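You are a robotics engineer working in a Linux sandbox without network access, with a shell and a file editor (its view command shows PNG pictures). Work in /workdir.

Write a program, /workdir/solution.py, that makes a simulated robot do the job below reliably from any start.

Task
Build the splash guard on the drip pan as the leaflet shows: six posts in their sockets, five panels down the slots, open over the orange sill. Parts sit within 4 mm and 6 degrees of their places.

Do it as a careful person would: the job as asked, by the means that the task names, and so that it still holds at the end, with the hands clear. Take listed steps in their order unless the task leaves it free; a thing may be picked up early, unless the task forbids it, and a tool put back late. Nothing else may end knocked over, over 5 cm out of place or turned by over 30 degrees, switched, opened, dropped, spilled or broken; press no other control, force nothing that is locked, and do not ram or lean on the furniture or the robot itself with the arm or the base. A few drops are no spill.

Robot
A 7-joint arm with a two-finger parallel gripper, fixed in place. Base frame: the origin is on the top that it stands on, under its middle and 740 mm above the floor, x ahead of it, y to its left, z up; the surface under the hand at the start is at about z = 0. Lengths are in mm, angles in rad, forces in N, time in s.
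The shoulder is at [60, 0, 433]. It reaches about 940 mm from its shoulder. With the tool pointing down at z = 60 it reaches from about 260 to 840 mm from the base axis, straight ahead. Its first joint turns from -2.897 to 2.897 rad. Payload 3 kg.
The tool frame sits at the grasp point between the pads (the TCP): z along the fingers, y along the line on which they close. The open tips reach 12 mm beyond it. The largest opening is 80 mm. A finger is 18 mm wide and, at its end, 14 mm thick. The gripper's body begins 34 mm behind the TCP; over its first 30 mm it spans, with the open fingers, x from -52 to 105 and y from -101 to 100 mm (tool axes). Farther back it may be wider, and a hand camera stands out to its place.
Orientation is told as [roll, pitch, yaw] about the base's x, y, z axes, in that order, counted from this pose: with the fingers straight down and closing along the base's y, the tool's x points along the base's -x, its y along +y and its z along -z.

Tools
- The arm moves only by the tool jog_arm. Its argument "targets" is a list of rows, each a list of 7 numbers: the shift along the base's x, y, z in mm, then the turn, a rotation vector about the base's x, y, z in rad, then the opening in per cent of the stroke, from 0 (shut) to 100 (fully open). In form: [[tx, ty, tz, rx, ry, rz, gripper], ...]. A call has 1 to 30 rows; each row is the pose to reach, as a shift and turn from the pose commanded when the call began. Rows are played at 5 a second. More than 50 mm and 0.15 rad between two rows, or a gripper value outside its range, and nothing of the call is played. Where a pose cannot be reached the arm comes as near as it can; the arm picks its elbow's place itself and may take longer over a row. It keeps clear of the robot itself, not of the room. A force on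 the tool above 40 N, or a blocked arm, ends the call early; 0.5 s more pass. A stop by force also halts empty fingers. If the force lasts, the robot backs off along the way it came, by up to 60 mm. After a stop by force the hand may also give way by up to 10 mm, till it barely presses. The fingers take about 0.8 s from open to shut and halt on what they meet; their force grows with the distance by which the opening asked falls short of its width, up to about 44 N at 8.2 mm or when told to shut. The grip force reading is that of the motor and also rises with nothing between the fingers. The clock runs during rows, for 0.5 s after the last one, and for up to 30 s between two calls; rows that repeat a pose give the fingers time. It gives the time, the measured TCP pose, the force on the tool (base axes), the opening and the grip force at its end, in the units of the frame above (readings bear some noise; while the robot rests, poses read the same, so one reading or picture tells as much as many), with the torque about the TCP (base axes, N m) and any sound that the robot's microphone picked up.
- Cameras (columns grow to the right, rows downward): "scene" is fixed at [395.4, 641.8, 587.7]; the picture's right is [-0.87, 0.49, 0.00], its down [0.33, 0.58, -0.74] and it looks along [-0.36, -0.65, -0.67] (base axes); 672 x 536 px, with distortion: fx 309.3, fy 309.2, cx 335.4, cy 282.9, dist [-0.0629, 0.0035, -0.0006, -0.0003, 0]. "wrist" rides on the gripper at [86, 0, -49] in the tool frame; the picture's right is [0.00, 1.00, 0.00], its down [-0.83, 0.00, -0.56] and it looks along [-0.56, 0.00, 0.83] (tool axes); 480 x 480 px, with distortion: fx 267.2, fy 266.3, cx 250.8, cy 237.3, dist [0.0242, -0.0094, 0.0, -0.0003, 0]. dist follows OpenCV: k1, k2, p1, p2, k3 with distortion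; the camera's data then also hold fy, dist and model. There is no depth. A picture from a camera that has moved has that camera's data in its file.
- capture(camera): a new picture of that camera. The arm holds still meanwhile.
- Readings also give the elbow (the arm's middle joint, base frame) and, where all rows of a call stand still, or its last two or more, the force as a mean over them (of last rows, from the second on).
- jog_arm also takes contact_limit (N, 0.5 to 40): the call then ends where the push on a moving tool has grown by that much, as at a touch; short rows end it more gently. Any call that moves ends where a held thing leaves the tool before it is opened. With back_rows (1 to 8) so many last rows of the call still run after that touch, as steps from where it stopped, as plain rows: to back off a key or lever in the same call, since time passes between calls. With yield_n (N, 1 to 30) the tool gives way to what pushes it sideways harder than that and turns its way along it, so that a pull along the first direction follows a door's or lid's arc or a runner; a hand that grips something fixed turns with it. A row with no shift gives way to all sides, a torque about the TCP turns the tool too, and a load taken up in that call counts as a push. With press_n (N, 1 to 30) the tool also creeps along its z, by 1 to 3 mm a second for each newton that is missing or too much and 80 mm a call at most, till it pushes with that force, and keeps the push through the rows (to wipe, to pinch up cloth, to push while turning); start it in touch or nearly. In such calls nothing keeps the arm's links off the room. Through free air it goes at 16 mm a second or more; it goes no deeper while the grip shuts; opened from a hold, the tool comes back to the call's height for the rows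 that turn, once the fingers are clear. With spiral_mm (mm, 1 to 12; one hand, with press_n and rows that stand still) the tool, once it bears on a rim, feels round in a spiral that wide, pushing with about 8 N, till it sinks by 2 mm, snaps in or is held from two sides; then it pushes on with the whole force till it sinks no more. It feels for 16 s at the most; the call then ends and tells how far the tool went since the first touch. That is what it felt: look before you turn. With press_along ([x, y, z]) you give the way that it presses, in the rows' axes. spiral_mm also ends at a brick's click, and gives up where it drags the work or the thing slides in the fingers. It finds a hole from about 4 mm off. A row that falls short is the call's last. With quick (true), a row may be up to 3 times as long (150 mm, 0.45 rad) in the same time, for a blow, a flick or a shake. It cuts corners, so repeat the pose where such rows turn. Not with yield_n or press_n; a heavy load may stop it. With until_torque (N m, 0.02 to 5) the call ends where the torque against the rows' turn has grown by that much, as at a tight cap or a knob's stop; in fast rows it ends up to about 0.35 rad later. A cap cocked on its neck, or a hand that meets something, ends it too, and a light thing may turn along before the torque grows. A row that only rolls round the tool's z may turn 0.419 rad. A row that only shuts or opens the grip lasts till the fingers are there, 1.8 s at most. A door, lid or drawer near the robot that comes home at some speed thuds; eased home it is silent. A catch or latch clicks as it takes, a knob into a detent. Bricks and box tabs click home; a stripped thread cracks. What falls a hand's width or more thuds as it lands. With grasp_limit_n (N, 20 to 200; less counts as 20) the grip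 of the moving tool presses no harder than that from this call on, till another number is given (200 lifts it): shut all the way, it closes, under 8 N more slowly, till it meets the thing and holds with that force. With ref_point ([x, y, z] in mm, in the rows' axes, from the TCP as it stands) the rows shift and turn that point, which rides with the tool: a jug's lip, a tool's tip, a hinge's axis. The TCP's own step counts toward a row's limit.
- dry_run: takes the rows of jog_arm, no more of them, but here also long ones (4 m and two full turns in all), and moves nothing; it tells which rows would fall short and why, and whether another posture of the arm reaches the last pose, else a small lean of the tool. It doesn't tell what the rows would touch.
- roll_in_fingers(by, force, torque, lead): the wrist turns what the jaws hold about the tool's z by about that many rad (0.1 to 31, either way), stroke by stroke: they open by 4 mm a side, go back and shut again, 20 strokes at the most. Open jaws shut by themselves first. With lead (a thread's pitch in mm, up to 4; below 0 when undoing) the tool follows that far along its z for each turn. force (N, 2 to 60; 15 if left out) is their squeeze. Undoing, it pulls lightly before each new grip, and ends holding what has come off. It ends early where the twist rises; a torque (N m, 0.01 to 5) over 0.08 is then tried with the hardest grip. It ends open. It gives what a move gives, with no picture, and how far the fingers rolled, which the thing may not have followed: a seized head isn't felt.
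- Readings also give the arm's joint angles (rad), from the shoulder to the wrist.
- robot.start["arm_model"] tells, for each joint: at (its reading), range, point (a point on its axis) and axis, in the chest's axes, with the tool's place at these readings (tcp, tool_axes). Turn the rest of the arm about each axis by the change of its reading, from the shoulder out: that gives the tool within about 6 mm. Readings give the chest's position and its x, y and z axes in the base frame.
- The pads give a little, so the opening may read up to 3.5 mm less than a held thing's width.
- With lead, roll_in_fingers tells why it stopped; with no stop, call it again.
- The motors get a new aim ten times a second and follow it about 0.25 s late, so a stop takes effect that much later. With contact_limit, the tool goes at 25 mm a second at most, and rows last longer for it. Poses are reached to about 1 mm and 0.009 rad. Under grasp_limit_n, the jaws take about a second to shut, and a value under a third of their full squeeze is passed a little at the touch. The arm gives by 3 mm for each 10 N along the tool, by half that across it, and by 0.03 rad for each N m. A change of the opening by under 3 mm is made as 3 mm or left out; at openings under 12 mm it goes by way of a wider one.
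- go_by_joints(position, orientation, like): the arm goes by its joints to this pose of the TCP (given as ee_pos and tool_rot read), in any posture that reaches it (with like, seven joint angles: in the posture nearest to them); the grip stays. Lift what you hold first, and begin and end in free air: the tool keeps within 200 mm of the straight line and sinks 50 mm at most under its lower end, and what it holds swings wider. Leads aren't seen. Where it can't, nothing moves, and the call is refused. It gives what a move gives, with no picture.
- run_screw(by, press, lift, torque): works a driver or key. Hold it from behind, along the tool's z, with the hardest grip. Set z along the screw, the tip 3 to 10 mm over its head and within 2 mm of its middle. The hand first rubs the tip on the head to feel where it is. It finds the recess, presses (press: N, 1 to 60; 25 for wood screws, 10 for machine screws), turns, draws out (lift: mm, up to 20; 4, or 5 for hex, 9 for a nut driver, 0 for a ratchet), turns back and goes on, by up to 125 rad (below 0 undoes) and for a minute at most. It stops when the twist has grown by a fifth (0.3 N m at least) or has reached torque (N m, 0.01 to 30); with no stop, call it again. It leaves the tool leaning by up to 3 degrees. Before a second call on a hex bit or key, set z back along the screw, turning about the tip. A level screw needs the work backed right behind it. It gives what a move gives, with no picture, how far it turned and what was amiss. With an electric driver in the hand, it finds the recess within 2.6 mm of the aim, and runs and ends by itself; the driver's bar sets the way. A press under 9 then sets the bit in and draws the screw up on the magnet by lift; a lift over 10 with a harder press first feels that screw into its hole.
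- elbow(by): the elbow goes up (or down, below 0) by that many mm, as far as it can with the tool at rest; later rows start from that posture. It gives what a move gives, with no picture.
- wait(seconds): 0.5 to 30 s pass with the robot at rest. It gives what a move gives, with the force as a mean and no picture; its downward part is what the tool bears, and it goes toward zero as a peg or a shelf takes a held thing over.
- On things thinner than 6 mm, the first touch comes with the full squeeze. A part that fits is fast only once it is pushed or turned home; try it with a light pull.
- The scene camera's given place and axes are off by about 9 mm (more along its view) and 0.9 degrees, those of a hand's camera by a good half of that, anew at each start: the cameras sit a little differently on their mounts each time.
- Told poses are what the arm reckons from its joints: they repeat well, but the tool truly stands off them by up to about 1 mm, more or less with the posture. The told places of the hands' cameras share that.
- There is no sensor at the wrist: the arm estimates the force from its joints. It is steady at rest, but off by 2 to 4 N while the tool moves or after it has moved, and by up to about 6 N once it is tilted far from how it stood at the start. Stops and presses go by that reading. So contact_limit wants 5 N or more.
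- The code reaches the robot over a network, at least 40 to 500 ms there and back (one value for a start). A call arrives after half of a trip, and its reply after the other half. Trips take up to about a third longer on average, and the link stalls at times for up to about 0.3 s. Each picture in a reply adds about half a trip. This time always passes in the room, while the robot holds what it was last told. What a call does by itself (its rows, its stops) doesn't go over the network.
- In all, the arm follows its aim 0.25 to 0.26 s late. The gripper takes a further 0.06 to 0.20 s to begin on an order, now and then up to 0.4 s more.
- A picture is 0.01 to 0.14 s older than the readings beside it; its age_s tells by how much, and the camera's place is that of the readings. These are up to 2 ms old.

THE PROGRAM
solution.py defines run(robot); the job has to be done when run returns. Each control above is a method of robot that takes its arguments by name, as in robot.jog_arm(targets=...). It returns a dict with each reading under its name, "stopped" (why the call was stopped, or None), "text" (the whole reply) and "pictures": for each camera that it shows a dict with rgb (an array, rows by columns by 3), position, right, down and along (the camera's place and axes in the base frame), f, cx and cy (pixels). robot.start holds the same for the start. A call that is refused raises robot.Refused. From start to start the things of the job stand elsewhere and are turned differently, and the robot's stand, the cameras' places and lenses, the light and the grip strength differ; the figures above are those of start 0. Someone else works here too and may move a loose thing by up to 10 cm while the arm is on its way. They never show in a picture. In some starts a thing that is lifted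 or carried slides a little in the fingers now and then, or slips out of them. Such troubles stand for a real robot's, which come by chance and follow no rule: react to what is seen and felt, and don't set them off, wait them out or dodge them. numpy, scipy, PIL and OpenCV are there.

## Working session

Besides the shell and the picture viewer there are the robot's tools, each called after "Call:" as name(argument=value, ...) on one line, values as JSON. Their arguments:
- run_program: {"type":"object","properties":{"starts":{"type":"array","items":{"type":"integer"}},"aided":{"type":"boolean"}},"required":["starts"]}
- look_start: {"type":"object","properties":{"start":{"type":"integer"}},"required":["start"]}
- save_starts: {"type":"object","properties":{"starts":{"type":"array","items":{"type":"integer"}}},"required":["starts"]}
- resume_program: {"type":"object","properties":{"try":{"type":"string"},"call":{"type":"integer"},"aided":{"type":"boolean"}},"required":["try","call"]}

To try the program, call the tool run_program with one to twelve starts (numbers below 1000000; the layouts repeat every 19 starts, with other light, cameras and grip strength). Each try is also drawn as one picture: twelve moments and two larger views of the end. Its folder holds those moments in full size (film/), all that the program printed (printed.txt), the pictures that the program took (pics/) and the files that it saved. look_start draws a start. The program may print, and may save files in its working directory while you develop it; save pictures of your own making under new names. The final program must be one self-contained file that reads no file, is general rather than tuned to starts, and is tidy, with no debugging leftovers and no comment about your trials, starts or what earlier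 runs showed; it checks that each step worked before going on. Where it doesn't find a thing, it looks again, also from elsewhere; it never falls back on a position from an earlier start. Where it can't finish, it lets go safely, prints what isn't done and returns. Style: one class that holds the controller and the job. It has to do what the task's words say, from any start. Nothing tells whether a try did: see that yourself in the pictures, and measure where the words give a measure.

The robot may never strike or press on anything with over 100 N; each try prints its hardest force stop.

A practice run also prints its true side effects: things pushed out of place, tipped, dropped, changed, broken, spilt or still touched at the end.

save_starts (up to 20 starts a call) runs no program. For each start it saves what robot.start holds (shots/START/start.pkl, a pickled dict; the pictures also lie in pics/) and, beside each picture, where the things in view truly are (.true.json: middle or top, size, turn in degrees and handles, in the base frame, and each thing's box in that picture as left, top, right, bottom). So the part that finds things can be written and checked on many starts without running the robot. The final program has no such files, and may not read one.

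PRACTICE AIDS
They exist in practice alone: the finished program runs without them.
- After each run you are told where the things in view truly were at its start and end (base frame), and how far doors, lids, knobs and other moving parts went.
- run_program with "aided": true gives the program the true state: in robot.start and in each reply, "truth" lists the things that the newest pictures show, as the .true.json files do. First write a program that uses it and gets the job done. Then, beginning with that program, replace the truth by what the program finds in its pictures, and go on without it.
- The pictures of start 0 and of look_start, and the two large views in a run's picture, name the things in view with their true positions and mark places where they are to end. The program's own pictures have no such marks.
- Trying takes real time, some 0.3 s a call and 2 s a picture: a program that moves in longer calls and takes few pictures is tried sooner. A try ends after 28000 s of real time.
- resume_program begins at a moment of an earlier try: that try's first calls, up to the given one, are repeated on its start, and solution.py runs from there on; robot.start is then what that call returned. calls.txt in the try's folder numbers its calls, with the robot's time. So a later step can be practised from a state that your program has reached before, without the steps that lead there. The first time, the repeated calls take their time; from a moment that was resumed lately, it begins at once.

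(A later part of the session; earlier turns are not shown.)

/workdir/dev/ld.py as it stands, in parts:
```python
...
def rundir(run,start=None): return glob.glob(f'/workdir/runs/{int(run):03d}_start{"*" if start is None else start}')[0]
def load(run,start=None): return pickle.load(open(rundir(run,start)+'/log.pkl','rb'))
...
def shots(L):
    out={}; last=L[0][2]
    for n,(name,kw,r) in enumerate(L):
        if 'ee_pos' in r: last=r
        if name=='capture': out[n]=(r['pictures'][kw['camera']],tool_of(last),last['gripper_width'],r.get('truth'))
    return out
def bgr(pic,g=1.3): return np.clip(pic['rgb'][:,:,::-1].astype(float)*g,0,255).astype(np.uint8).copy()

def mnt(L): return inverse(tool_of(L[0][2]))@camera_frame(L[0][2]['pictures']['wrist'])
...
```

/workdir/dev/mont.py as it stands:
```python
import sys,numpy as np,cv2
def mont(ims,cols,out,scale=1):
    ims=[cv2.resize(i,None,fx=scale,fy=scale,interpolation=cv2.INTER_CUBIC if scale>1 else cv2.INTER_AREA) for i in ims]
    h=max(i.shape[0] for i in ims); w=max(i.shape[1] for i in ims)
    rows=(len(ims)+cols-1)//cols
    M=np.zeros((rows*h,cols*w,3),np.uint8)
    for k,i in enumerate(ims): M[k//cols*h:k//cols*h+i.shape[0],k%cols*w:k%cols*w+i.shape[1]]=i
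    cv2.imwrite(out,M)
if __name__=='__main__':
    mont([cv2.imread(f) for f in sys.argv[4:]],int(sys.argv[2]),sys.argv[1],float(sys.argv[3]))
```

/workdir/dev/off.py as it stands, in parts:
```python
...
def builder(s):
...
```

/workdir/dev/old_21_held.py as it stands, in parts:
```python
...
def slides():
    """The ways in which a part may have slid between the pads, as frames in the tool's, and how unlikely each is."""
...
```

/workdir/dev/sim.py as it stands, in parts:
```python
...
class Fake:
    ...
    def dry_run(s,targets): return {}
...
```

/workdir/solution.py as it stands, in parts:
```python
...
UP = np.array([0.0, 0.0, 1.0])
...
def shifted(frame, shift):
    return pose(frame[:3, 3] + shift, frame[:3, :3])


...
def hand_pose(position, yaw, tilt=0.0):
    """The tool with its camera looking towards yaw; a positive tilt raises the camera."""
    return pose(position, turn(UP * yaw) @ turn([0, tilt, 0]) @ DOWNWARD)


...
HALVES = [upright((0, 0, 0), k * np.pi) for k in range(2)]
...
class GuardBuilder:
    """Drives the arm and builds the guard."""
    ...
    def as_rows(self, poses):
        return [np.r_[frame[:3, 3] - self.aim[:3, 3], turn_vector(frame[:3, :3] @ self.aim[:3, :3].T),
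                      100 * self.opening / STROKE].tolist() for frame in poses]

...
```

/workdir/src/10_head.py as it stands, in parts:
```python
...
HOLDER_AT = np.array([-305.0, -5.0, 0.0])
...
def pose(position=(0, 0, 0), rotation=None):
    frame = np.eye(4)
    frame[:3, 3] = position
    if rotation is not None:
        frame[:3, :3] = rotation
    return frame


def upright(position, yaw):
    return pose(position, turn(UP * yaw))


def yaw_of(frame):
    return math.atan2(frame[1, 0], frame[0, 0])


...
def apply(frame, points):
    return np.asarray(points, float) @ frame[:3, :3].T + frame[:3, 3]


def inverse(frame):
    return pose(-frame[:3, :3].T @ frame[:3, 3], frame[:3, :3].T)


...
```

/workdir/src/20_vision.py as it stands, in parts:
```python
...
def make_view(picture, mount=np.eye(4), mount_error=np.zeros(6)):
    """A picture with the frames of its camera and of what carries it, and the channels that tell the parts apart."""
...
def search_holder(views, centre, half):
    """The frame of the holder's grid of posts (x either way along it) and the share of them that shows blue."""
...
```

View /tmp/m.png

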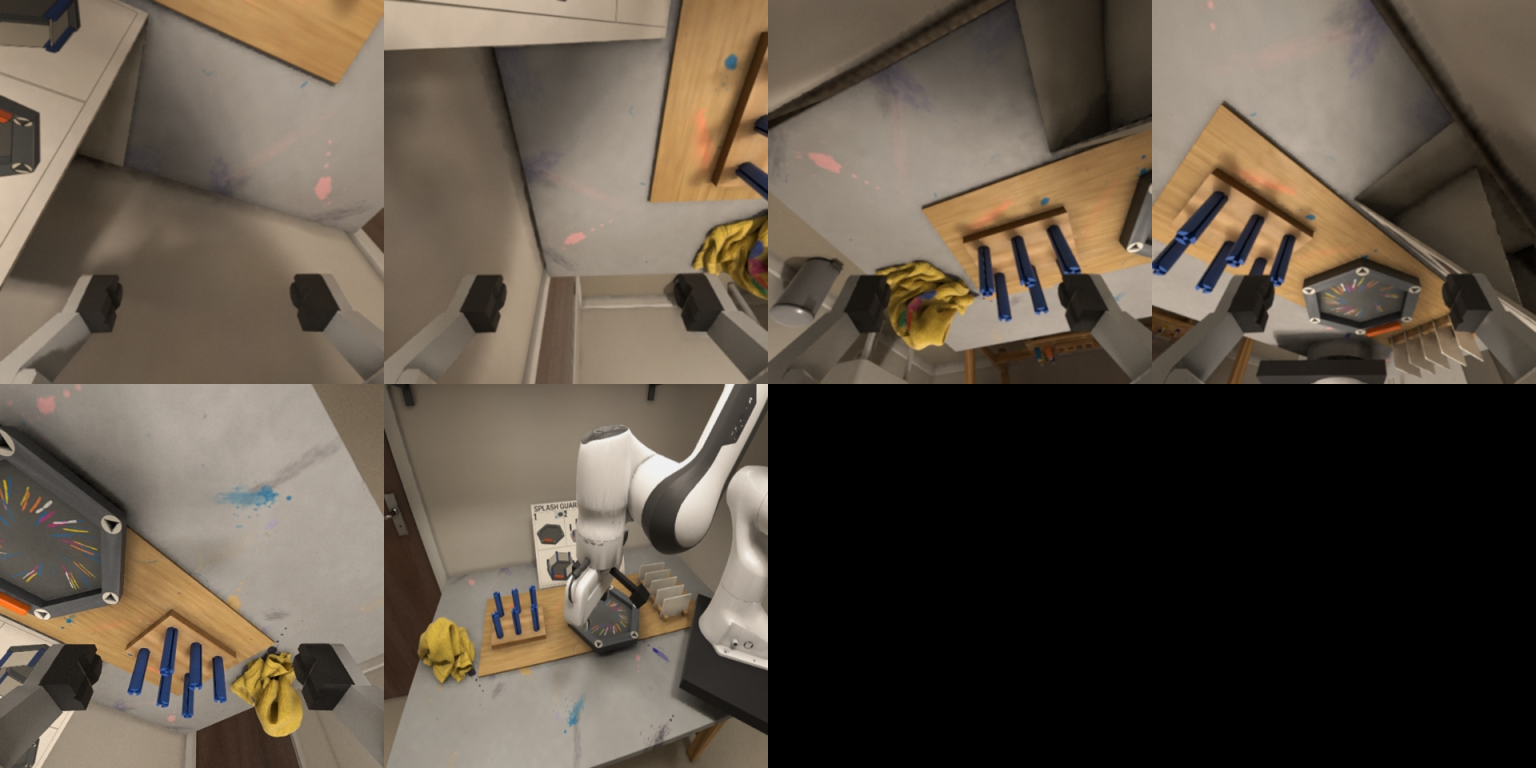

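Call:
save_starts(starts=[19,20,21,22,23,24,25,26,27,28,29,30,31,32,33,34,35,36,37,38])

```text
shots/19: start.pkl, pics/000_scene.true.json, pics/000_wrist.true.json
shots/20: start.pkl, pics/000_scene.true.json, pics/000_wrist.true.json
shots/21: start.pkl, pics/000_scene.true.json, pics/000_wrist.true.json
shots/22: start.pkl, pics/000_scene.true.json, pics/000_wrist.true.json
shots/23: start.pkl, pics/000_scene.true.json, pics/000_wrist.true.json
shots/24: start.pkl, pics/000_scene.true.json, pics/000_wrist.true.json
shots/25: start.pkl, pics/000_scene.true.json, pics/000_wrist.true.json
shots/26: start.pkl, pics/000_scene.true.json, pics/000_wrist.true.json
shots/27: start.pkl, pics/000_scene.true.json, pics/000_wrist.true.json
shots/28: start.pkl, pics/000_scene.true.json, pics/000_wrist.true.json
shots/29: start.pkl, pics/000_scene.true.json, pics/000_wrist.true.json
shots/30: start.pkl, pics/000_scene.true.json, pics/000_wrist.true.json
shots/31: start.pkl, pics/000_scene.true.json, pics/000_wrist.true.json
shots/32: start.pkl, pics/000_scene.true.json, pics/000_wrist.true.json
shots/33: start.pkl, pics/000_scene.true.json, pics/000_wrist.true.json
shots/34: start.pkl, pics/000_scene.true.json, pics/000_wrist.true.json
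shots/35: start.pkl, pics/000_scene.true.json, pics/000_wrist.true.json
shots/36: start.pkl, pics/000_scene.true.json, pics/000_wrist.true.json
shots/37: start.pkl, pics/000_scene.true.json, pics/000_wrist.true.json
shots/38: start.pkl, pics/000_scene.true.json, pics/000_wrist.true.json
```

Call:
save_starts(starts=[39,40,41,42,43,44,45,46,47,48,49,50,51,52,53,54,55,56,57,58])

```text
shots/39: start.pkl, pics/000_scene.true.json, pics/000_wrist.true.json
shots/40: start.pkl, pics/000_scene.true.json, pics/000_wrist.true.json
shots/41: start.pkl, pics/000_scene.true.json, pics/000_wrist.true.json
shots/42: start.pkl, pics/000_scene.true.json, pics/000_wrist.true.json
shots/43: start.pkl, pics/000_scene.true.json, pics/000_wrist.true.json
shots/44: start.pkl, pics/000_scene.true.json, pics/000_wrist.true.json
shots/45: start.pkl, pics/000_scene.true.json, pics/000_wrist.true.json
shots/46: start.pkl, pics/000_scene.true.json, pics/000_wrist.true.json
shots/47: start.pkl, pics/000_scene.true.json, pics/000_wrist.true.json
shots/48: start.pkl, pics/000_scene.true.json, pics/000_wrist.true.json
shots/49: start.pkl, pics/000_scene.true.json, pics/000_wrist.true.json
shots/50: start.pkl, pics/000_scene.true.json, pics/000_wrist.true.json
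shots/51: start.pkl, pics/000_scene.true.json, pics/000_wrist.true.json
shots/52: start.pkl, pics/000_scene.true.json, pics/000_wrist.true.json
shots/53: start.pkl, pics/000_scene.true.json, pics/000_wrist.true.json
shots/54: start.pkl, pics/000_scene.true.json, pics/000_wrist.true.json
shots/55: start.pkl, pics/000_scene.true.json, pics/000_wrist.true.json
shots/56: start.pkl, pics/000_scene.true.json, pics/000_wrist.true.json
shots/57: start.pkl, pics/000_scene.true.json, pics/000_wrist.true.json
shots/58: start.pkl, pics/000_scene.true.json, pics/000_wrist.true.json
```

Call:
save_starts(starts=[59,60,61,62,63,64,65,66,67,68,69,70,71,72,73,74,75])

```text
shots/59: start.pkl, pics/000_scene.true.json, pics/000_wrist.true.json
shots/60: start.pkl, pics/000_scene.true.json, pics/000_wrist.true.json
shots/61: start.pkl, pics/000_scene.true.json, pics/000_wrist.true.json
shots/62: start.pkl, pics/000_scene.true.json, pics/000_wrist.true.json
shots/63: start.pkl, pics/000_scene.true.json, pics/000_wrist.true.json
shots/64: start.pkl, pics/000_scene.true.json, pics/000_wrist.true.json
shots/65: start.pkl, pics/000_scene.true.json, pics/000_wrist.true.json
shots/66: start.pkl, pics/000_scene.true.json, pics/000_wrist.true.json
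shots/67: start.pkl, pics/000_scene.true.json, pics/000_wrist.true.json
shots/68: start.pkl, pics/000_scene.true.json, pics/000_wrist.true.json
shots/69: start.pkl, pics/000_scene.true.json, pics/000_wrist.true.json
shots/70: start.pkl, pics/000_scene.true.json, pics/000_wrist.true.json
shots/71: start.pkl, pics/000_scene.true.json, pics/000_wrist.true.json
shots/72: start.pkl, pics/000_scene.true.json, pics/000_wrist.true.json
shots/73: start.pkl, pics/000_scene.true.json, pics/000_wrist.true.json
shots/74: start.pkl, pics/000_scene.true.json, pics/000_wrist.true.json
shots/75: start.pkl, pics/000_scene.true.json, pics/000_wrist.true.json
```

```bash
cd /workdir && cat > /tmp/a.py <<'E'
exec(open('/workdir/dev/off.py').read())
from multiprocessing import Pool
def f(s):
    st=pickle.load(open(f'/workdir/shots/{s}/start.pkl','rb')); b,_,_=builder(s%19)
    views=[make_view(st['pictures'][c]) for c in ('scene','wrist')]
    h,share=search_holder(views,(450,-50),550)
    if h[:3,3]@h[:3,1]<0: h=h@upright((0,0,0),np.pi)
    d=inverse(b.board)@h@pose(-HOLDER_AT); p=inverse(b.board)@b.pan
    return s,share,d[0,3],d[1,3],np.degrees(yaw_of(d)),p[0,3],p[1,3],*(inverse(b.board)[:2,3])
with Pool(2) as p: R=np.array(p.map(f,range(76)))
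print(R[:19].round(2)); print('share',np.sort(R[:,1])[:8]); 
for k in (2,3,4): print(np.sort(R[:,k])[[0,1,2,-3,-2,-1]])
E
python3 /tmp/a.py
```

```text
[[   0.      0.93   -8.     -4.      0.     26.    -81.    433.   -315.  ]
 [   1.      0.94    0.      2.      0.     -2.   -101.    333.   -315.  ]
 [   2.      0.91   -6.83   -2.78   -0.     16.97  -19.8   232.64 -314.66]
 [   3.      0.94    4.      2.      0.    -17.    -32.    433.   -315.  ]
 [   4.      0.87   -2.     14.      0.     28.   -100.    433.   -315.  ]
 [   5.      0.94    6.     -4.      0.     -2.   -130.    333.   -315.  ]
 [   6.      0.92    8.02  -11.97   -0.     27.58  -43.13  383.25 -315.37]
 [   7.      0.76   -8.      2.      0.     32.   -130.    433.   -315.  ]
 [   8.      0.86   -1.88  -11.97   -0.    -11.31  -86.27  432.75 -315.37]
 [   9.      0.81  -18.85   21.97   -0.    -24.04  -87.68  432.75 -315.37]
 [  10.      0.78    2.     -4.      0.     28.    -76.    383.   -315.  ]
 [  11.      0.85   -1.88   -3.49   -0.      0.      0.    432.75 -315.37]
 [  12.      0.9    15.09    5.     -0.     38.18  -11.31  432.75 -315.37]
 [  13.      0.87  -11.05   29.44    3.    -26.87  -72.12  432.75 -315.37]
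 [  14.      0.9     0.24   14.19   -0.      9.9   -94.75  333.05 -314.66]
 [  15.      0.91   -1.88    5.     -0.    -28.28  -87.68  432.75 -315.37]
 [  16.      0.91   -8.      2.      0.      0.   -118.    433.   -315.  ]
 [  17.      0.95   -1.88   -3.49   -0.    -28.99  -99.7   432.75 -315.37]
 [  18.      0.88   25.     -2.     -0.    -33.    -28.    418.   -313.  ]]
share [0.68 0.7  0.71 0.72 0.74 0.75 0.75 0.75]
[-38.   -23.1  -20.    15.84  16.    25.  ]
[-28.   -16.   -16.    21.66  21.97  29.44]
[-3. -0. -0.  3.  3.  3.]
```

```bash
cd /workdir && grep -E '^  #(23[0-9]|26[0-7]) |^DRY 23' runs/013_start33/printed.txt | cut -c1-330; cat > dev/e6.py <<'E'


def run(robot):
    b = GuardBuilder(robot)
    part = upright((175, -129, 88), math.radians(45))
    for half in HALVES:
        print('half', np.round((part @ half)[:2, 0], 2))
        for tilt in (-45, -32, -20, -10, 0, 15, 32, 44, 55):
            line = ''
            for offset in (-56, -34, 0, 34, 56):
                T = part @ half @ hand_pose((offset, 0, -9), 0.0, math.radians(tilt))
                t = robot.dry_run(targets=b.as_rows([shifted(T, UP * 130 + (60, -60, 0)), shifted(T, UP * 30), T]))['text']
                line += ' OK  ' if 'every row' in t else ' alt ' if 'another posture' in t else ' row ' if 'row 3' not in t and ', 3' not in t else ' --  '
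            print(f'{tilt:4d}', line)
E
cat src/[1234]* | sed '/^def run(robot)/,$d' > solution.py; cat dev/e6.py >> solution.py
```

```text
  #230 go_ t=331.4 p=[410.4, -1.0, 205.8] F=[0.3, 0.2, 0.4] w=22.0 q=[0.09, -0.04, -0.09, 2.84, 0.18, 0.4, -1.9] dq=0.03 
  #231 go_ t=333.5 p=[311.6, -188.9, 200.3] F=[-0.2, 0.2, -0.4] w=22.0 q=[-0.67, -0.09, 0.02, 2.92, 0.35, 0.43, -1.2] dq=0.02 
  #232 go_ t=335.4 p=[247.8, -227.8, 193.0] F=[0.7, 0.4, -0.3] w=22.0 q=[-1.28, -0.04, 0.29, 2.84, 0.56, 0.69, -0.41] dq=0.06 
  #233 go_ t=337.3 p=[213.4, -257.7, 207.6] F=[1.2, 1.9, -2.1] w=22.0 q=[-1.41, 0.02, 0.09, 2.77, 0.79, 0.95, 0.38] dq=0.60 
  #234 go_ t=339.1 p=[187.8, -271.1, 207.4] F=[1.1, 1.9, -1.6] w=22.0 q=[-1.96, 0.06, 0.54, 2.73, 0.69, 0.99, 0.37] dq=0.05 
  #235 dry_run would fall short: row 4 (row 4: the arm would meet the robot's body; short by 11.0 mm and 0.0 rad; no clear posture reaches the last pose from here; it does with the tool turned by [0.14, 0.14, 0.175] rad about the base axes)
DRY 235 would fall short: row 4 (row 4: the arm would meet the robot's body; short by 11.0 mm and 0.0 rad; no clear posture reaches the last pose from here; i
  #236 go_ t=342.1 p=[271.7, -255.2, 268.4] F=[-1.8, -1.1, -2.4] w=22.0 q=[-0.79, -0.35, -0.12, 2.94, 0.07, 0.54, -0.06] dq=0.01 
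  #237 go_ t=344.8 p=[316.4, -155.4, 206.6] F=[-1.2, -1.5, 0.6] w=22.0 q=[0.15, 0.04, -0.39, 2.76, -0.78, 0.97, -0.37] dq=0.20 
  #238 dry_run would fall short: row 3 (row 3: the arm would meet the robot's body; short by 7.0 mm and 0.0 rad; another posture of the arm reaches the last pose)
DRY 238 would fall short: row 3 (row 3: the arm would meet the robot's body; short by 7.0 mm and 0.0 rad; another posture of the arm reaches the last pose)
  #239 jog t=346.3 p=[316.7, -155.6, 214.7] F=[-0.7, -1.6, -0.7] w=30.0 q=[0.15, 0.01, -0.39, 2.76, -0.78, 1.0, -0.38] 
  #260 go_ t=381.8 p=[212.5, -258.2, 207.5] F=[1.1, 0.9, -1.0] w=30.0 q=[-1.75, 0.02, 0.43, 2.77, 0.78, 0.95, 0.38] dq=0.25 
  #261 dry_run would fall short: row 3, 4 (row 3: the arm would meet the robot's body; short by 5.0 mm and 0.0 rad; no clear posture reaches the last pose from here)
  #262 go_ t=383.2 p=[187.1, -271.7, 206.9] F=[1.5, 1.6, -1.6] w=30.0 q=[-2.04, 0.07, 0.62, 2.73, 0.68, 0.99, 0.37] dq=0.04 
  #263 dry_run would fall short: row 4 (row 4: the arm would meet the robot's body; short by 11.0 mm and 0.0 rad; no clear posture reaches the last pose from here; it does with the tool turned by [0.14, 0.14, 0.175] rad about the base axes)
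  #264 go_ t=386.0 p=[262.5, -263.8, 246.3] F=[0.1, -1.0, -1.6] w=30.0 q=[-0.96, -0.26, 0.05, 2.94, 0.19, 0.46, -0.02] dq=0.02 
  #265 go_ t=387.9 p=[300.6, -171.6, 209.7] F=[-0.6, -2.0, 1.7] w=30.0 q=[-0.29, -0.11, -0.28, 2.85, -0.29, 0.71, -0.21] dq=0.02 
  #266 go_ t=389.8 p=[316.1, -156.2, 207.5] F=[-2.0, 0.3, -0.1] w=30.0 q=[0.36, 0.04, -0.61, 2.76, -0.78, 0.97, -0.37] dq=0.06 
  #267 dry_run would fall short: row 3 (row 3: the arm would meet the robot's body; short by 7.0 mm and 0.0 rad; another posture of the arm reaches the last pose)
```

Call:
resume_program(try="013_start33", call=234, aided=true)

```text
start 33: the program crashed; ended at 339 s after 0 calls; force stops 0; side effects: none; picture: runs/017_start33/film.png
truly, at the start (base frame, mm): hexagonal drip pan middle [384.0, 73.0, 27.0], turned -54.0 degrees; slotted corner post middle [685.0, 310.0, 60.0], turned -135.0 degrees; slotted corner post middle [639.0, 264.0, 60.0], turned -110.0 degrees; slotted corner post middle [593.0, 218.0, 60.0], turned -85.0 degrees; slotted corner post middle [748.0, 246.0, 60.0], turned -60.0 degrees; slotted corner post middle [702.0, 200.0, 60.0], turned -35.0 degrees; slotted corner post middle [656.0, 154.0, 60.0], turned -10.0 degrees; guard panel middle [175.0, -129.0, 48.0], turned -135.0 degrees; guard panel middle [209.0, -163.0, 48.0], turned -135.0 degrees; guard panel middle [243.0, -197.0, 48.0], turned -135.0 degrees; guard panel middle [277.0, -231.0, 48.0], turned -135.0 degrees; guard panel middle [311.0, -265.0, 48.0], turned -135.0 degrees; splash guard leaflet middle [647.0, -177.0, 133.0], turned -135.0 degrees; splash guard kit board middle [458.0, 13.0, 14.0], turned -135.0 degrees
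truly, at the end (base frame, mm): hexagonal drip pan middle [385.0, 73.0, 27.0], turned -54.0 degrees; slotted corner post middle [251.0, 60.0, 66.0], turned 66.0 degrees; slotted corner post middle [330.0, -50.0, 66.0], turned 126.0 degrees; slotted corner post middle [464.0, -37.0, 66.0], turned -174.0 degrees; slotted corner post middle [306.0, 183.0, 66.0], turned -114.0 degrees; slotted corner post middle [441.0, 197.0, 66.0], turned -54.0 degrees; slotted corner post middle [520.0, 87.0, 66.0], turned 6.0 degrees; guard panel middle [175.0, -129.0, 48.0], turned -135.0 degrees; guard panel middle [374.0, 191.0, 72.0], turned 6.0 degrees; guard panel middle [481.0, 141.0, 72.0], turned -54.0 degrees; guard panel middle [397.0, -43.0, 72.0], turned -174.0 degrees; guard panel middle [493.0, 26.0, 72.0], turned -114.0 degrees
Traceback (most recent call last):
  File "solution.py", line 1260, in run
    b = GuardBuilder(robot)
  File "solution.py", line 710, in __init__
    self.mount = inverse(self.tool) @ camera_frame(robot.start["pictures"]["wrist"])
                                                   ~~~~~~~~~~~~~~~~~~~~~~~^^^^^^^^^
KeyError: 'wrist'
```

Call:
resume_program(try="013_start33", call=229, aided=true)

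```text
start 33: the program ran to its end; ended at 340 s after 90 calls; force stops 0; side effects: none; picture: runs/018_start33/film.png
truly, at the start (base frame, mm): hexagonal drip pan middle [384.0, 73.0, 27.0], turned -54.0 degrees; slotted corner post middle [685.0, 310.0, 60.0], turned -135.0 degrees; slotted corner post middle [639.0, 264.0, 60.0], turned -110.0 degrees; slotted corner post middle [593.0, 218.0, 60.0], turned -85.0 degrees; slotted corner post middle [748.0, 246.0, 60.0], turned -60.0 degrees; slotted corner post middle [702.0, 200.0, 60.0], turned -35.0 degrees; slotted corner post middle [656.0, 154.0, 60.0], turned -10.0 degrees; guard panel middle [175.0, -129.0, 48.0], turned -135.0 degrees; guard panel middle [209.0, -163.0, 48.0], turned -135.0 degrees; guard panel middle [243.0, -197.0, 48.0], turned -135.0 degrees; guard panel middle [277.0, -231.0, 48.0], turned -135.0 degrees; guard panel middle [311.0, -265.0, 48.0], turned -135.0 degrees; splash guard leaflet middle [647.0, -177.0, 133.0], turned -135.0 degrees; splash guard kit board middle [458.0, 13.0, 14.0], turned -135.0 degrees
truly, at the end (base frame, mm): hexagonal drip pan middle [385.0, 73.0, 27.0], turned -54.0 degrees; slotted corner post middle [251.0, 60.0, 66.0], turned 66.0 degrees; slotted corner post middle [464.0, -37.0, 66.0], turned -174.0 degrees; slotted corner post middle [306.0, 183.0, 66.0], turned -114.0 degrees; slotted corner post middle [441.0, 197.0, 66.0], turned -54.0 degrees; slotted corner post middle [520.0, 87.0, 66.0], turned 6.0 degrees; guard panel middle [175.0, -129.0, 48.0], turned -135.0 degrees; guard panel middle [374.0, 191.0, 72.0], turned 6.0 degrees; guard panel middle [481.0, 141.0, 72.0], turned -54.0 degrees;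 guard panel middle [397.0, -43.0, 72.0], turned -174.0 degrees; guard panel middle [493.0, 26.0, 72.0], turned -114.0 degrees; splash guard kit board middle [458.0, 13.0, 14.0], turned -135.0 degrees
half [0.71 0.71]
 -45  --   --   --   --   --  
 -32  --   --   --   --   --  
 -20  alt  --   --   --   --  
 -10  alt  --   --   --   --  
   0  alt  --   --   --   --  
  15  --   --   --   --   --  
  32  --   --   --   --   alt 
  44  --   --   --   --   alt 
  55  --   --   --   alt  OK  
half [-0.71 -0.71]
 -45  OK   --   --   --   --  
 -32  alt  --   --   --   --  
 -20  --   --   --   --   --  
 -10  --   --   --   --   --  
   0  --   --   --   --   --  
  15  --   --   --   --   alt 
  32  --   --   --   --   --  
  44  --   --   --   --   --  
  55  --   --   --   --   --
```

```bash
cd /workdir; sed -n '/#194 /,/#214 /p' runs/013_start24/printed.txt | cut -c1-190
python3 - <<'E'
exec(open('/workdir/dev/ld.py').read())
L=load(13,24); S=shots(L); ns=[n for n in sorted(S) if 196<n<219]; print(ns)
for n in ns:
    print(n,[(np.round(t.get('middle',t.get('top')),0).tolist(),t.get('turn')) for t in S[n][3] if 'panel' in t['name']][:3])
print(S[214][3][0])
ims=[bgr(S[n][0],1.2) for n in (ns[-3],ns[-2],ns[-1])]
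cv2.imwrite('/tmp/m.png',np.hstack(ims))
E
```

```text
  #194 go_ t=277.6 p=[212.7, -219.0, 218.8] F=[-1.2, -0.9, 0.5] w=3.0 q=[-0.72, 0.12, -0.01, 2.61, 2.77, -0.46, -0.55] dq=0.14 
  #195 go_ t=280.9 p=[258.4, -194.7, 220.9] F=[1.1, -1.1, -0.5] w=3.0 q=[-1.82, 0.26, 1.19, 2.6, 2.63, -0.5, 1.26] dq=0.15 
  #196 dry_run every row is in reach
  #197 jog t=282.3 p=[258.1, -194.5, 209.2] F=[0.5, -1.6, -1.2] w=3.0 q=[-1.73, 0.28, 1.11, 2.61, 2.57, -0.47, 1.33] 
  #198 capture {'camera': 'wrist'}
fit_held@198 top [-0.1, 0.1, -0.1] low [-0.3, -0.3, -0.1] share 0.81 tilt 0 x -0
sight_corners@198 0:[0.6, 0.4] 1:[0.5, 0.7] 2:[0.3, 0.1] 3:[0.5, 0.1]
  #199 jog t=285.2 p=[218.3, -199.6, 193.8] F=[0.9, -1.4, -0.8] w=3.0 q=[-1.8, 0.26, 1.07, 2.68, 2.54, -0.39, 1.27] 
  #200 jog t=290.9 p=[218.8, -200.1, 103.1] F=[1.1, -2.0, 2.5] w=3.0 q=[-0.81, 0.42, 0.15, 2.67, 2.29, -0.08, 1.63] stopped in row 24: the force on the tool changed by as much 
insert@200 proud 0.8
  #201 jog t=292.1 p=[218.8, -200.1, 103.1] F=[0.5, -2.1, 1.2] w=22.1 q=[-0.81, 0.42, 0.15, 2.67, 2.29, -0.08, 1.63] 
  #202 jog t=293.8 p=[218.5, -199.1, 193.8] F=[-0.2, -1.9, -0.4] w=22.1 q=[-1.7, 0.23, 0.95, 2.67, 2.63, -0.38, 1.17] 
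  #203 jog t=295.2 p=[258.3, -194.1, 209.4] F=[-0.6, -2.2, -0.9] w=22.1 q=[-1.62, 0.24, 0.98, 2.59, 2.66, -0.46, 1.22] 
  #204 capture {'camera': 'wrist'}
sight_corners@204 0:[0.1, 0.4] 1:[0.2, 0.9] 2:[-0.1, 0.4] 3:[-0.0, 0.0]
locate_panel@204 [0.0, 0.2, 0.0] [0.0, 0.0, -0.0]
install@204 == panel 2 r=254
  #205 go_ t=298.0 p=[125.7, -394.4, 197.9] F=[1.9, -1.2, 0.5] w=22.1 q=[-2.03, 0.12, 0.67, 2.68, 1.73, 0.26, 0.81] dq=0.08 
  #206 go_ t=300.1 p=[-10.1, -291.3, 207.0] F=[0.6, -2.3, -0.8] w=22.1 q=[-2.34, 0.02, 0.25, 2.77, 0.8, 0.94, 0.38] dq=0.27 
  #207 dry_run every row is in reach
  #208 jog t=301.7 p=[-9.9, -291.7, 207.0] F=[0.6, -2.4, -0.7] w=25.9 q=[-2.34, 0.02, 0.25, 2.77, 0.8, 0.94, 0.38] 
  #209 capture {'camera': 'wrist'}
locate_panel@209 [0.0, -0.6, 0.0] [-0.0, -0.0, 0.2]
  #210 jog t=303.6 p=[-2.6, -262.0, 109.3] F=[0.5, -1.8, -0.8] w=25.9 q=[-2.34, 0.36, 0.26, 2.75, 0.94, 0.68, 0.13] 
  #211 jog t=305.9 p=[-2.6, -261.7, 79.3] F=[2.4, -2.1, -0.5] w=25.9 q=[-2.34, 0.48, 0.25, 2.7, 0.98, 0.62, 0.06] 
  #212 jog t=307.2 p=[-2.6, -261.8, 79.2] F=[2.1, -3.2, -0.2] w=3.0 q=[-2.34, 0.48, 0.25, 2.7, 0.98, 0.62, 0.06] 
  #213 jog t=309.1 p=[-10.1, -291.6, 207.5] F=[0.7, -1.2, -0.4] w=3.0 q=[-2.28, 0.02, 0.19, 2.77, 0.8, 0.94, 0.38] 
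  #214 capture {'camera': 'wrist'}
[198, 204, 209, 214, 218]AttributeError: 'NoneType' object has no attribute 'rint'

The above exception was the direct cause of the following exception:

Traceback (most recent call last):
  File "<stdin>", line 4, in <module>
TypeError: loop of ufunc does not support argument 0 of type NoneType which has no callable rint method
```

View /tmp/m.png

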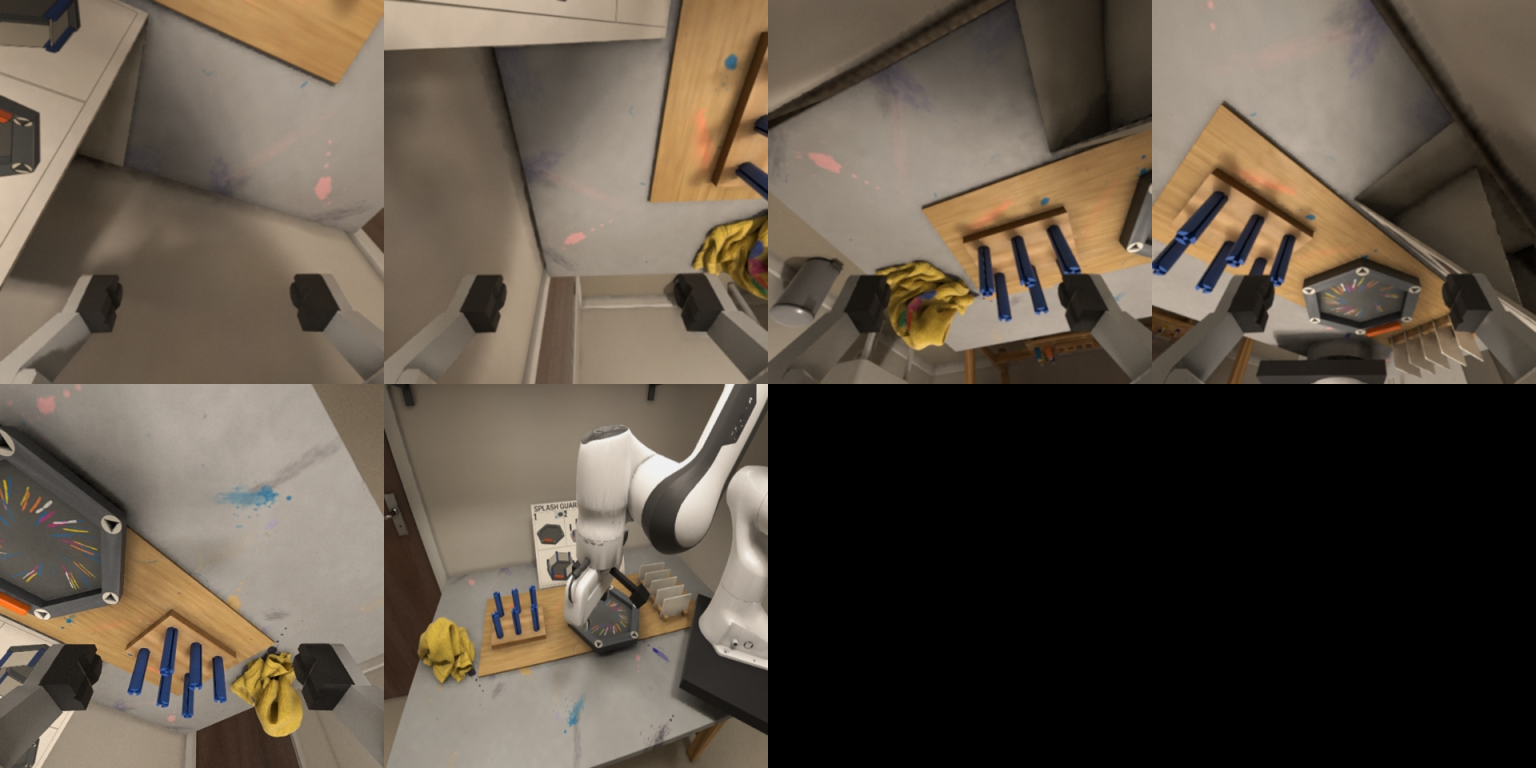

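```bash
cd /workdir && python3 - <<'E'
exec(open('/workdir/dev/ld.py').read())
L=load(13,24); S=shots(L)
for n in (214,218): print([t for t in S[n][3] if 'panel' in str(t)][:2])
ims=[bgr(S[n][0],1.2) for n in (209,214,218)]
cv2.imwrite('/tmp/m.png',np.hstack(ims))
E
```

```text
[{'name': 'guard panel', 'centre': [33.0, -215.0, 48.0], 'size': [125.0, 3.0, 80.0], 'yaw': 180.0, 'tilt': 0, 'foot_top_z': [8.0, 88.0]}, {'name': 'guard panel', 'centre': [26.0, -292.0, 176.0], 'size': [125.0, 3.0, 80.0], 'yaw': 180.0, 'tilt': 0, 'foot_top_z': [136.0, 216.0]}]
[{'name': 'guard panel', 'centre': [33.0, -215.0, 48.0], 'size': [125.0, 3.0, 80.0], 'yaw': 180.0, 'tilt': 0, 'foot_top_z': [8.0, 88.0]}, {'name': 'guard panel', 'centre': [378.0, -160.0, 276.0], 'size': [125.0, 3.0, 80.0], 'yaw': -150.0, 'tilt': 42, 'foot_top_z': [205.0, 347.0]}]
```

View /tmp/m.png

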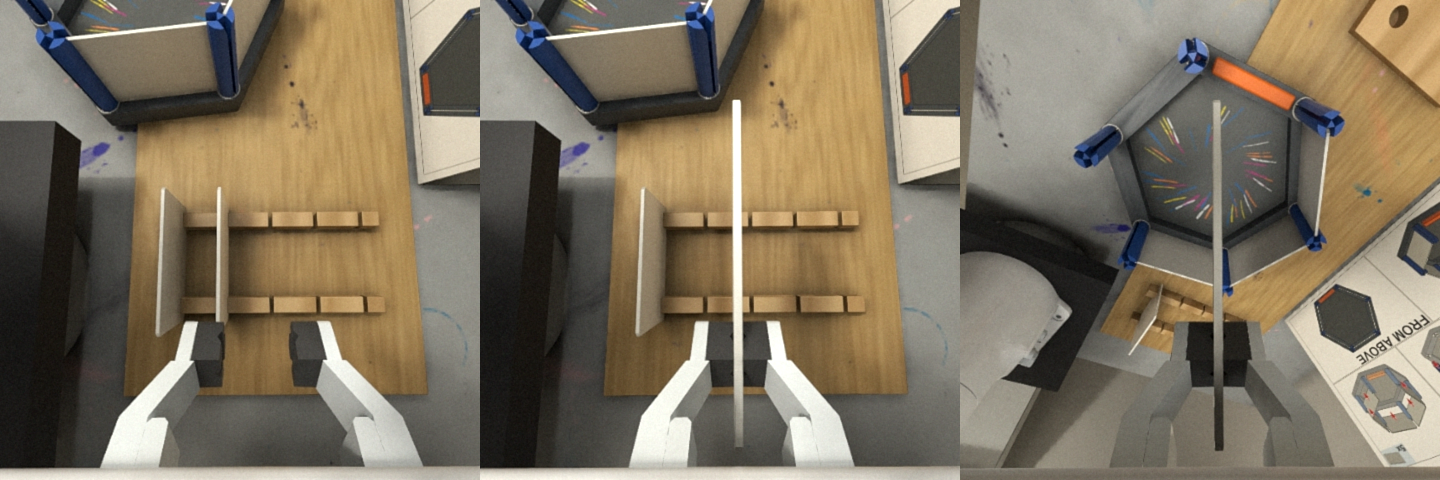

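```bash
cd /workdir && cat > dev/slides.py <<'E'
"""true in-hand offsets against the program's belief: python3 dev/slides.py rundir..."""
exec(open('/workdir/dev/ld.py').read())
for d in sys.argv[1:]:
    try: L=pickle.load(open(d+'/log.pkl','rb')); N=pickle.load(open(d+'/notes.pkl','rb'))
    except Exception: continue
    S=shots(L); rows=[]; out=[]
    for note in N:
        if note[0]!='held' or note[1] not in S: continue
        _,n,before,after=note; pic,tool,w,truth=S[n]
        if not truth: continue
        tool=make_view(pic,mnt(L)).tool if 'wrist' in L[0][2]['pictures'] else tool
        name,mid=('post',51) if w>15 else ('panel',40)
        c=[t for t in truth if name in t['name']]
        if not c: continue
        t=min(c,key=lambda t:np.linalg.norm(t['centre']-apply(tool@before,-mid*UP)))
        e0=(t['centre']-apply(tool@before,-mid*UP))@tool[:3,:3]; e1=(t['centre']-apply(tool@after,-mid*UP))@tool[:3,:3]
        tl=lambda f: np.degrees(np.arccos(np.clip((tool@f)[2,2],-1,1)))
        rows.append(np.r_[e0,e1])
        if max(np.abs(e0).max(),np.abs(e1).max())>2.2 or abs(t['tilt']-tl(before))>2 or abs(t['tilt']-tl(after))>2: out.append(f"   {n} {name} before {e0.round(1)} after {e1.round(1)} tilt true {t['tilt']} believed {tl(before):.0f}->{tl(after):.0f}")
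    if rows: print(d[5:],len(rows),'rms',np.sqrt((np.array(rows)**2).mean(0)).round(1)); print('\n'.join(out),end='\n' if out else '')
E
python3 dev/slides.py runs/009* runs/01[0-3]*; sed -n '/#9[4-9] /p' runs/013_start33/printed.txt | cut -c1-150
```

```text
009_start11 23 rms [1.9 0.8 1.  1.8 1.  1. ]
   21 post before [-1.7  1.5 -0.6] after [ 1.7  1.  -4.6] tilt true 0 believed 0->1
   26 post before [ 2.8 -0.6 -4.2] after [ 0.1 -1.2 -0.2] tilt true 2 believed 0->2
   125 post before [-1.3 -1.1 -0. ] after [ 1.6 -1.5 -1.3] tilt true 0 believed 0->4
   130 post before [ 1.2 -0.2 -1.1] after [-1.3 -0.6 -0.5] tilt true 4 believed 0->4
   146 panel before [-3.6 -0.3  0.2] after [-3.6 -0.3  0.2] tilt true 0 believed 0->0
   150 panel before [-4.  -0.3 -0.4] after [-4.  -0.3 -0.4] tilt true 0 believed 0->0
   164 panel before [-3.4 -0.   0.2] after [-3.4 -0.   0.2] tilt true 0 believed 0->0
   183 panel before [-3.   0.3  0. ] after [-3.   0.3  0. ] tilt true 0 believed 0->0
   187 panel before [-3.1 -0.2 -0.6] after [-3.1 -0.2 -0.6] tilt true 1 believed 0->0
009_start14 13 rms [1.1 0.5 0.3 1.1 0.6 0.6]
   135 panel before [-2.6 -0.1 -0.2] after [-2.6 -0.1 -0.2] tilt true 0 believed 0->0
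009_start2 9 rms [1.  0.7 0.4 1.3 0.7 0.8]
   98 post before [-0.2  0.8 -0.1] after [-2.6  0.   1.3] tilt true 0 believed 0->0
012_start14 15 rms [0.9 0.6 0.6 0.8 0.6 0.9]
   102 post before [-2.1  0.1  0.6] after [-2.3  0.2  0.8] tilt true 0 believed 0->0
012_start2 10 rms [1.7 0.8 0.5 1.7 0.9 0.9]
   19 post before [-2.8 -0.7  0.1] after [-1.7 -1.2 -1.1] tilt true 0 believed 0->0
   23 post before [-2.2 -0.8 -0.3] after [-2.4 -0.8 -0.2] tilt true 0 believed 0->0
   38 post before [-3.1 -0.3  0.5] after [-2.4 -0.6 -0.8] tilt true 0 believed 0->0
   99 post before [-1.   0.4 -0.3] after [-2.9  0.2  1.6] tilt true 0 believed 0->0
012_start6 12 rms [0.7 0.6 0.5 0.8 0.4 0.5]
013_start19 22 rms [0.9 0.8 0.5 0.8 0.8 0.8]
013_start20 22 rms [0.5 0.7 0.7 0.5 0.8 0.9]
013_start24 19 rms [1.  0.5 0.5 6.3 0.6 1.8]
   214 panel before [1.9 0.2 1.8] after [27.4  0.2  7.7] tilt true 0 believed 0->33
013_start33 20 rms [0.6 0.3 0.5 0.7 0.2 0.7]
  #94 jog t=126.6 p=[684.4, 309.8, 168.0] F=[0.4, 1.8, -2.5] w=43.9 q=[0.54, 0.74, -0.07, 1.78, -1.45, 0.44, -1.07] 
  #95 capture {'camera': 'wrist'}
  #96 jog t=128.3 p=[684.2, 309.4, 128.8] F=[0.6, 1.9, -2.1] w=43.9 q=[0.56, 0.83, -0.09, 1.72, -1.51, 0.42, -0.99] 
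  #97 jog t=130.5 p=[684.3, 309.9, 98.8] F=[-0.1, 0.6, -2.6] w=43.9 q=[0.56, 0.9, -0.1, 1.68, -1.54, 0.42, -0.94] 
  #98 jog t=132.0 p=[684.3, 309.8, 98.6] F=[-0.1, 0.6, -2.6] w=23.8 q=[0.56, 0.9, -0.1, 1.68, -1.54, 0.42, -0.94] 
  #99 jog t=133.5 p=[684.4, 309.8, 215.3] F=[0.8, 1.7, -2.8] w=0.0 q=[0.52, 0.63, -0.04, 1.83, -1.37, 0.46, -1.18] stopped in row 4: the held thing le
```

```bash
cd /workdir; cat /tmp/t_held.py; cp /tmp/t_held.py dev/t_held.py; sed -n '/#7[0-9] /p' runs/012_start6/printed.txt | cut -c1-200; grep -n "left the tool" runs/012_start6/printed.txt | cut -c1-200; grep survey_rack runs/013_start33/printed.txt
```

```text
import os; os.environ['OMP_NUM_THREADS']='1'; os.environ['OPENBLAS_NUM_THREADS']='1'
exec(open('/workdir/dev/ld.py').read().replace("'/workdir/src/[12]*.py'","'/workdir/src/[12]*.py'"))
import time
from multiprocessing import Pool
want=sys.argv[1]; NP=int(sys.argv[2]); runs=[tuple(map(int,a.split(':'))) for a in sys.argv[3:]]
jobs=[]
for run,st in runs:
    L=load(run,st); S=shots(L); m=(mnt(L),calib(run,st)[0]); print(st,m[1][:3],m[1][3:]*1e3,mount_of(run,st)[:3],mount_of(run,st)[3:]*1e3)
    for note in pickle.load(open(rundir(run,st)+'/notes.pkl','rb')):
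        if note[0]=='held':
            pic,tool,w,T=S[note[1]]
            if (w>15)==(want=='post'): jobs.append((run,st,note[1],pic,tool,T,m,note[2]))
def f(j):
    run,st,n,pic,tool,T,m,h=j
    view=make_view(pic,*m); tool=view.tool; h=h.copy(); h[1,3]=0; sil,c,mid,low=(post_silhouette,0.5,-51,-102) if want=='post' else (panel_silhouette,0.15,-40,-80)
    K=Record(silhouette=sil,contrast=c); t=time.process_time(); fr,sh=fit_held(view,K,h); t=time.process_time()-t
    cs=[np.array(x['centre']) for x in (T or []) if want in x['name']]
    tr=''
    if cs:
        c0=min(cs,key=lambda p:np.linalg.norm(p-tool[:3,3])); tr=apply(inverse(tool@fr),c0)-(0,0,mid); tr=(fr[:3,:3]@tr).round(1)
    rng=np.random.default_rng(n); errs=[]
    for k in range(NP):
        p=pose(rng.uniform(-1,1,3)*(6,0,8),turn([0,rng.uniform(-.25,.25),0]))
        f2,s2=fit_held(view,K,p@fr); e=apply(f2,(0,0,low))-apply(fr,(0,0,low)); errs.append(f'{e[0]:.1f}/{e[2]:.0f}({s2:.1f})')
    d=fr@inverse(h)
    return f'{st:2d} {n:3d} tilt {np.degrees(np.arctan2(h[0,2],-h[2,2])):3.0f} d {(fr[:3,3]-h[:3,3]).round(1)} rot {np.degrees(turn_vector(d[:3,:3])).round(1)} sh {sh:.2f} truth {tr} | '+' '.join(errs)+f' {t:.1f}s'
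with Pool(2) as p: print('\n'.join(p.map(f,jobs)))
  #70 go_ t=104.3 p=[357.2, -39.9, 222.1] F=[-0.2, 1.1, -0.3] w=24.1 q=[1.77, 0.74, -1.7, 2.82, 0.97, 1.0, -0.59] dq=0.01 
  #71 dry_run every row is in reach
  #72 jog t=106.0 p=[357.3, -39.6, 166.7] F=[1.6, 0.4, -1.7] w=24.1 q=[1.51, 0.65, -1.36, 2.79, 1.1, 0.82, -0.66] 
  #73 capture {'camera': 'wrist'}
  #74 jog t=108.5 p=[350.6, -37.8, 128.1] F=[-2.0, 1.5, 0.2] w=24.1 q=[1.34, 0.7, -1.13, 2.76, 1.26, 0.76, -0.75] 
  #75 jog t=110.8 p=[351.2, -37.8, 105.1] F=[-0.8, 2.2, 3.8] w=24.1 q=[1.24, 0.74, -1.02, 2.73, 1.35, 0.74, -0.81] stopped in row 7: the force on the tool changed by as much a
  #76 jog t=112.2 p=[351.2, -37.9, 105.1] F=[0.0, 1.4, 0.2] w=40.0 q=[1.24, 0.74, -1.02, 2.73, 1.35, 0.74, -0.81] 
  #77 jog t=113.5 p=[351.8, -37.8, 137.1] F=[-1.3, 1.6, -0.9] w=40.0 q=[1.36, 0.66, -1.18, 2.78, 1.21, 0.74, -0.72] 
  #78 jog t=114.9 p=[357.4, -38.6, 166.3] F=[-1.9, 2.8, -0.8] w=40.0 q=[1.5, 0.63, -1.36, 2.8, 1.09, 0.8, -0.65] 
  #79 capture {'camera': 'wrist'}
130:  #89 go_ t=132.3 p=[553.9, 160.9, 224.4] F=[-3.3, 1.7, -0.3] w=0.0 q=[0.31, 0.26, 0.0, 2.33, -0.02, 0.55, 0.53] dq=0.05 the held thing left the tool; the commanded pose is now the 
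131:ODD 89 ['heard: thud', 'stopped: the held thing left the tool; the commanded pose is now the measured one']
132:Setback: the held thing left the tool; the commanded pose is now the measured one
survey_rack@149 [[299.8, 91.4], [300.5, 43.4], [300.5, -4.7], [300.5, -52.7], [300.5, -100.7]]
survey_rack@244 [[270.0, 45.3], [301.3, -100.2]]
survey_rack@258 [[301.2, -100.7]]
survey_rack@273 [[270.0, 44.6], [302.0, -101.1]]
survey_rack@286 [[265.5, 45.2], [301.2, -100.6]]
```

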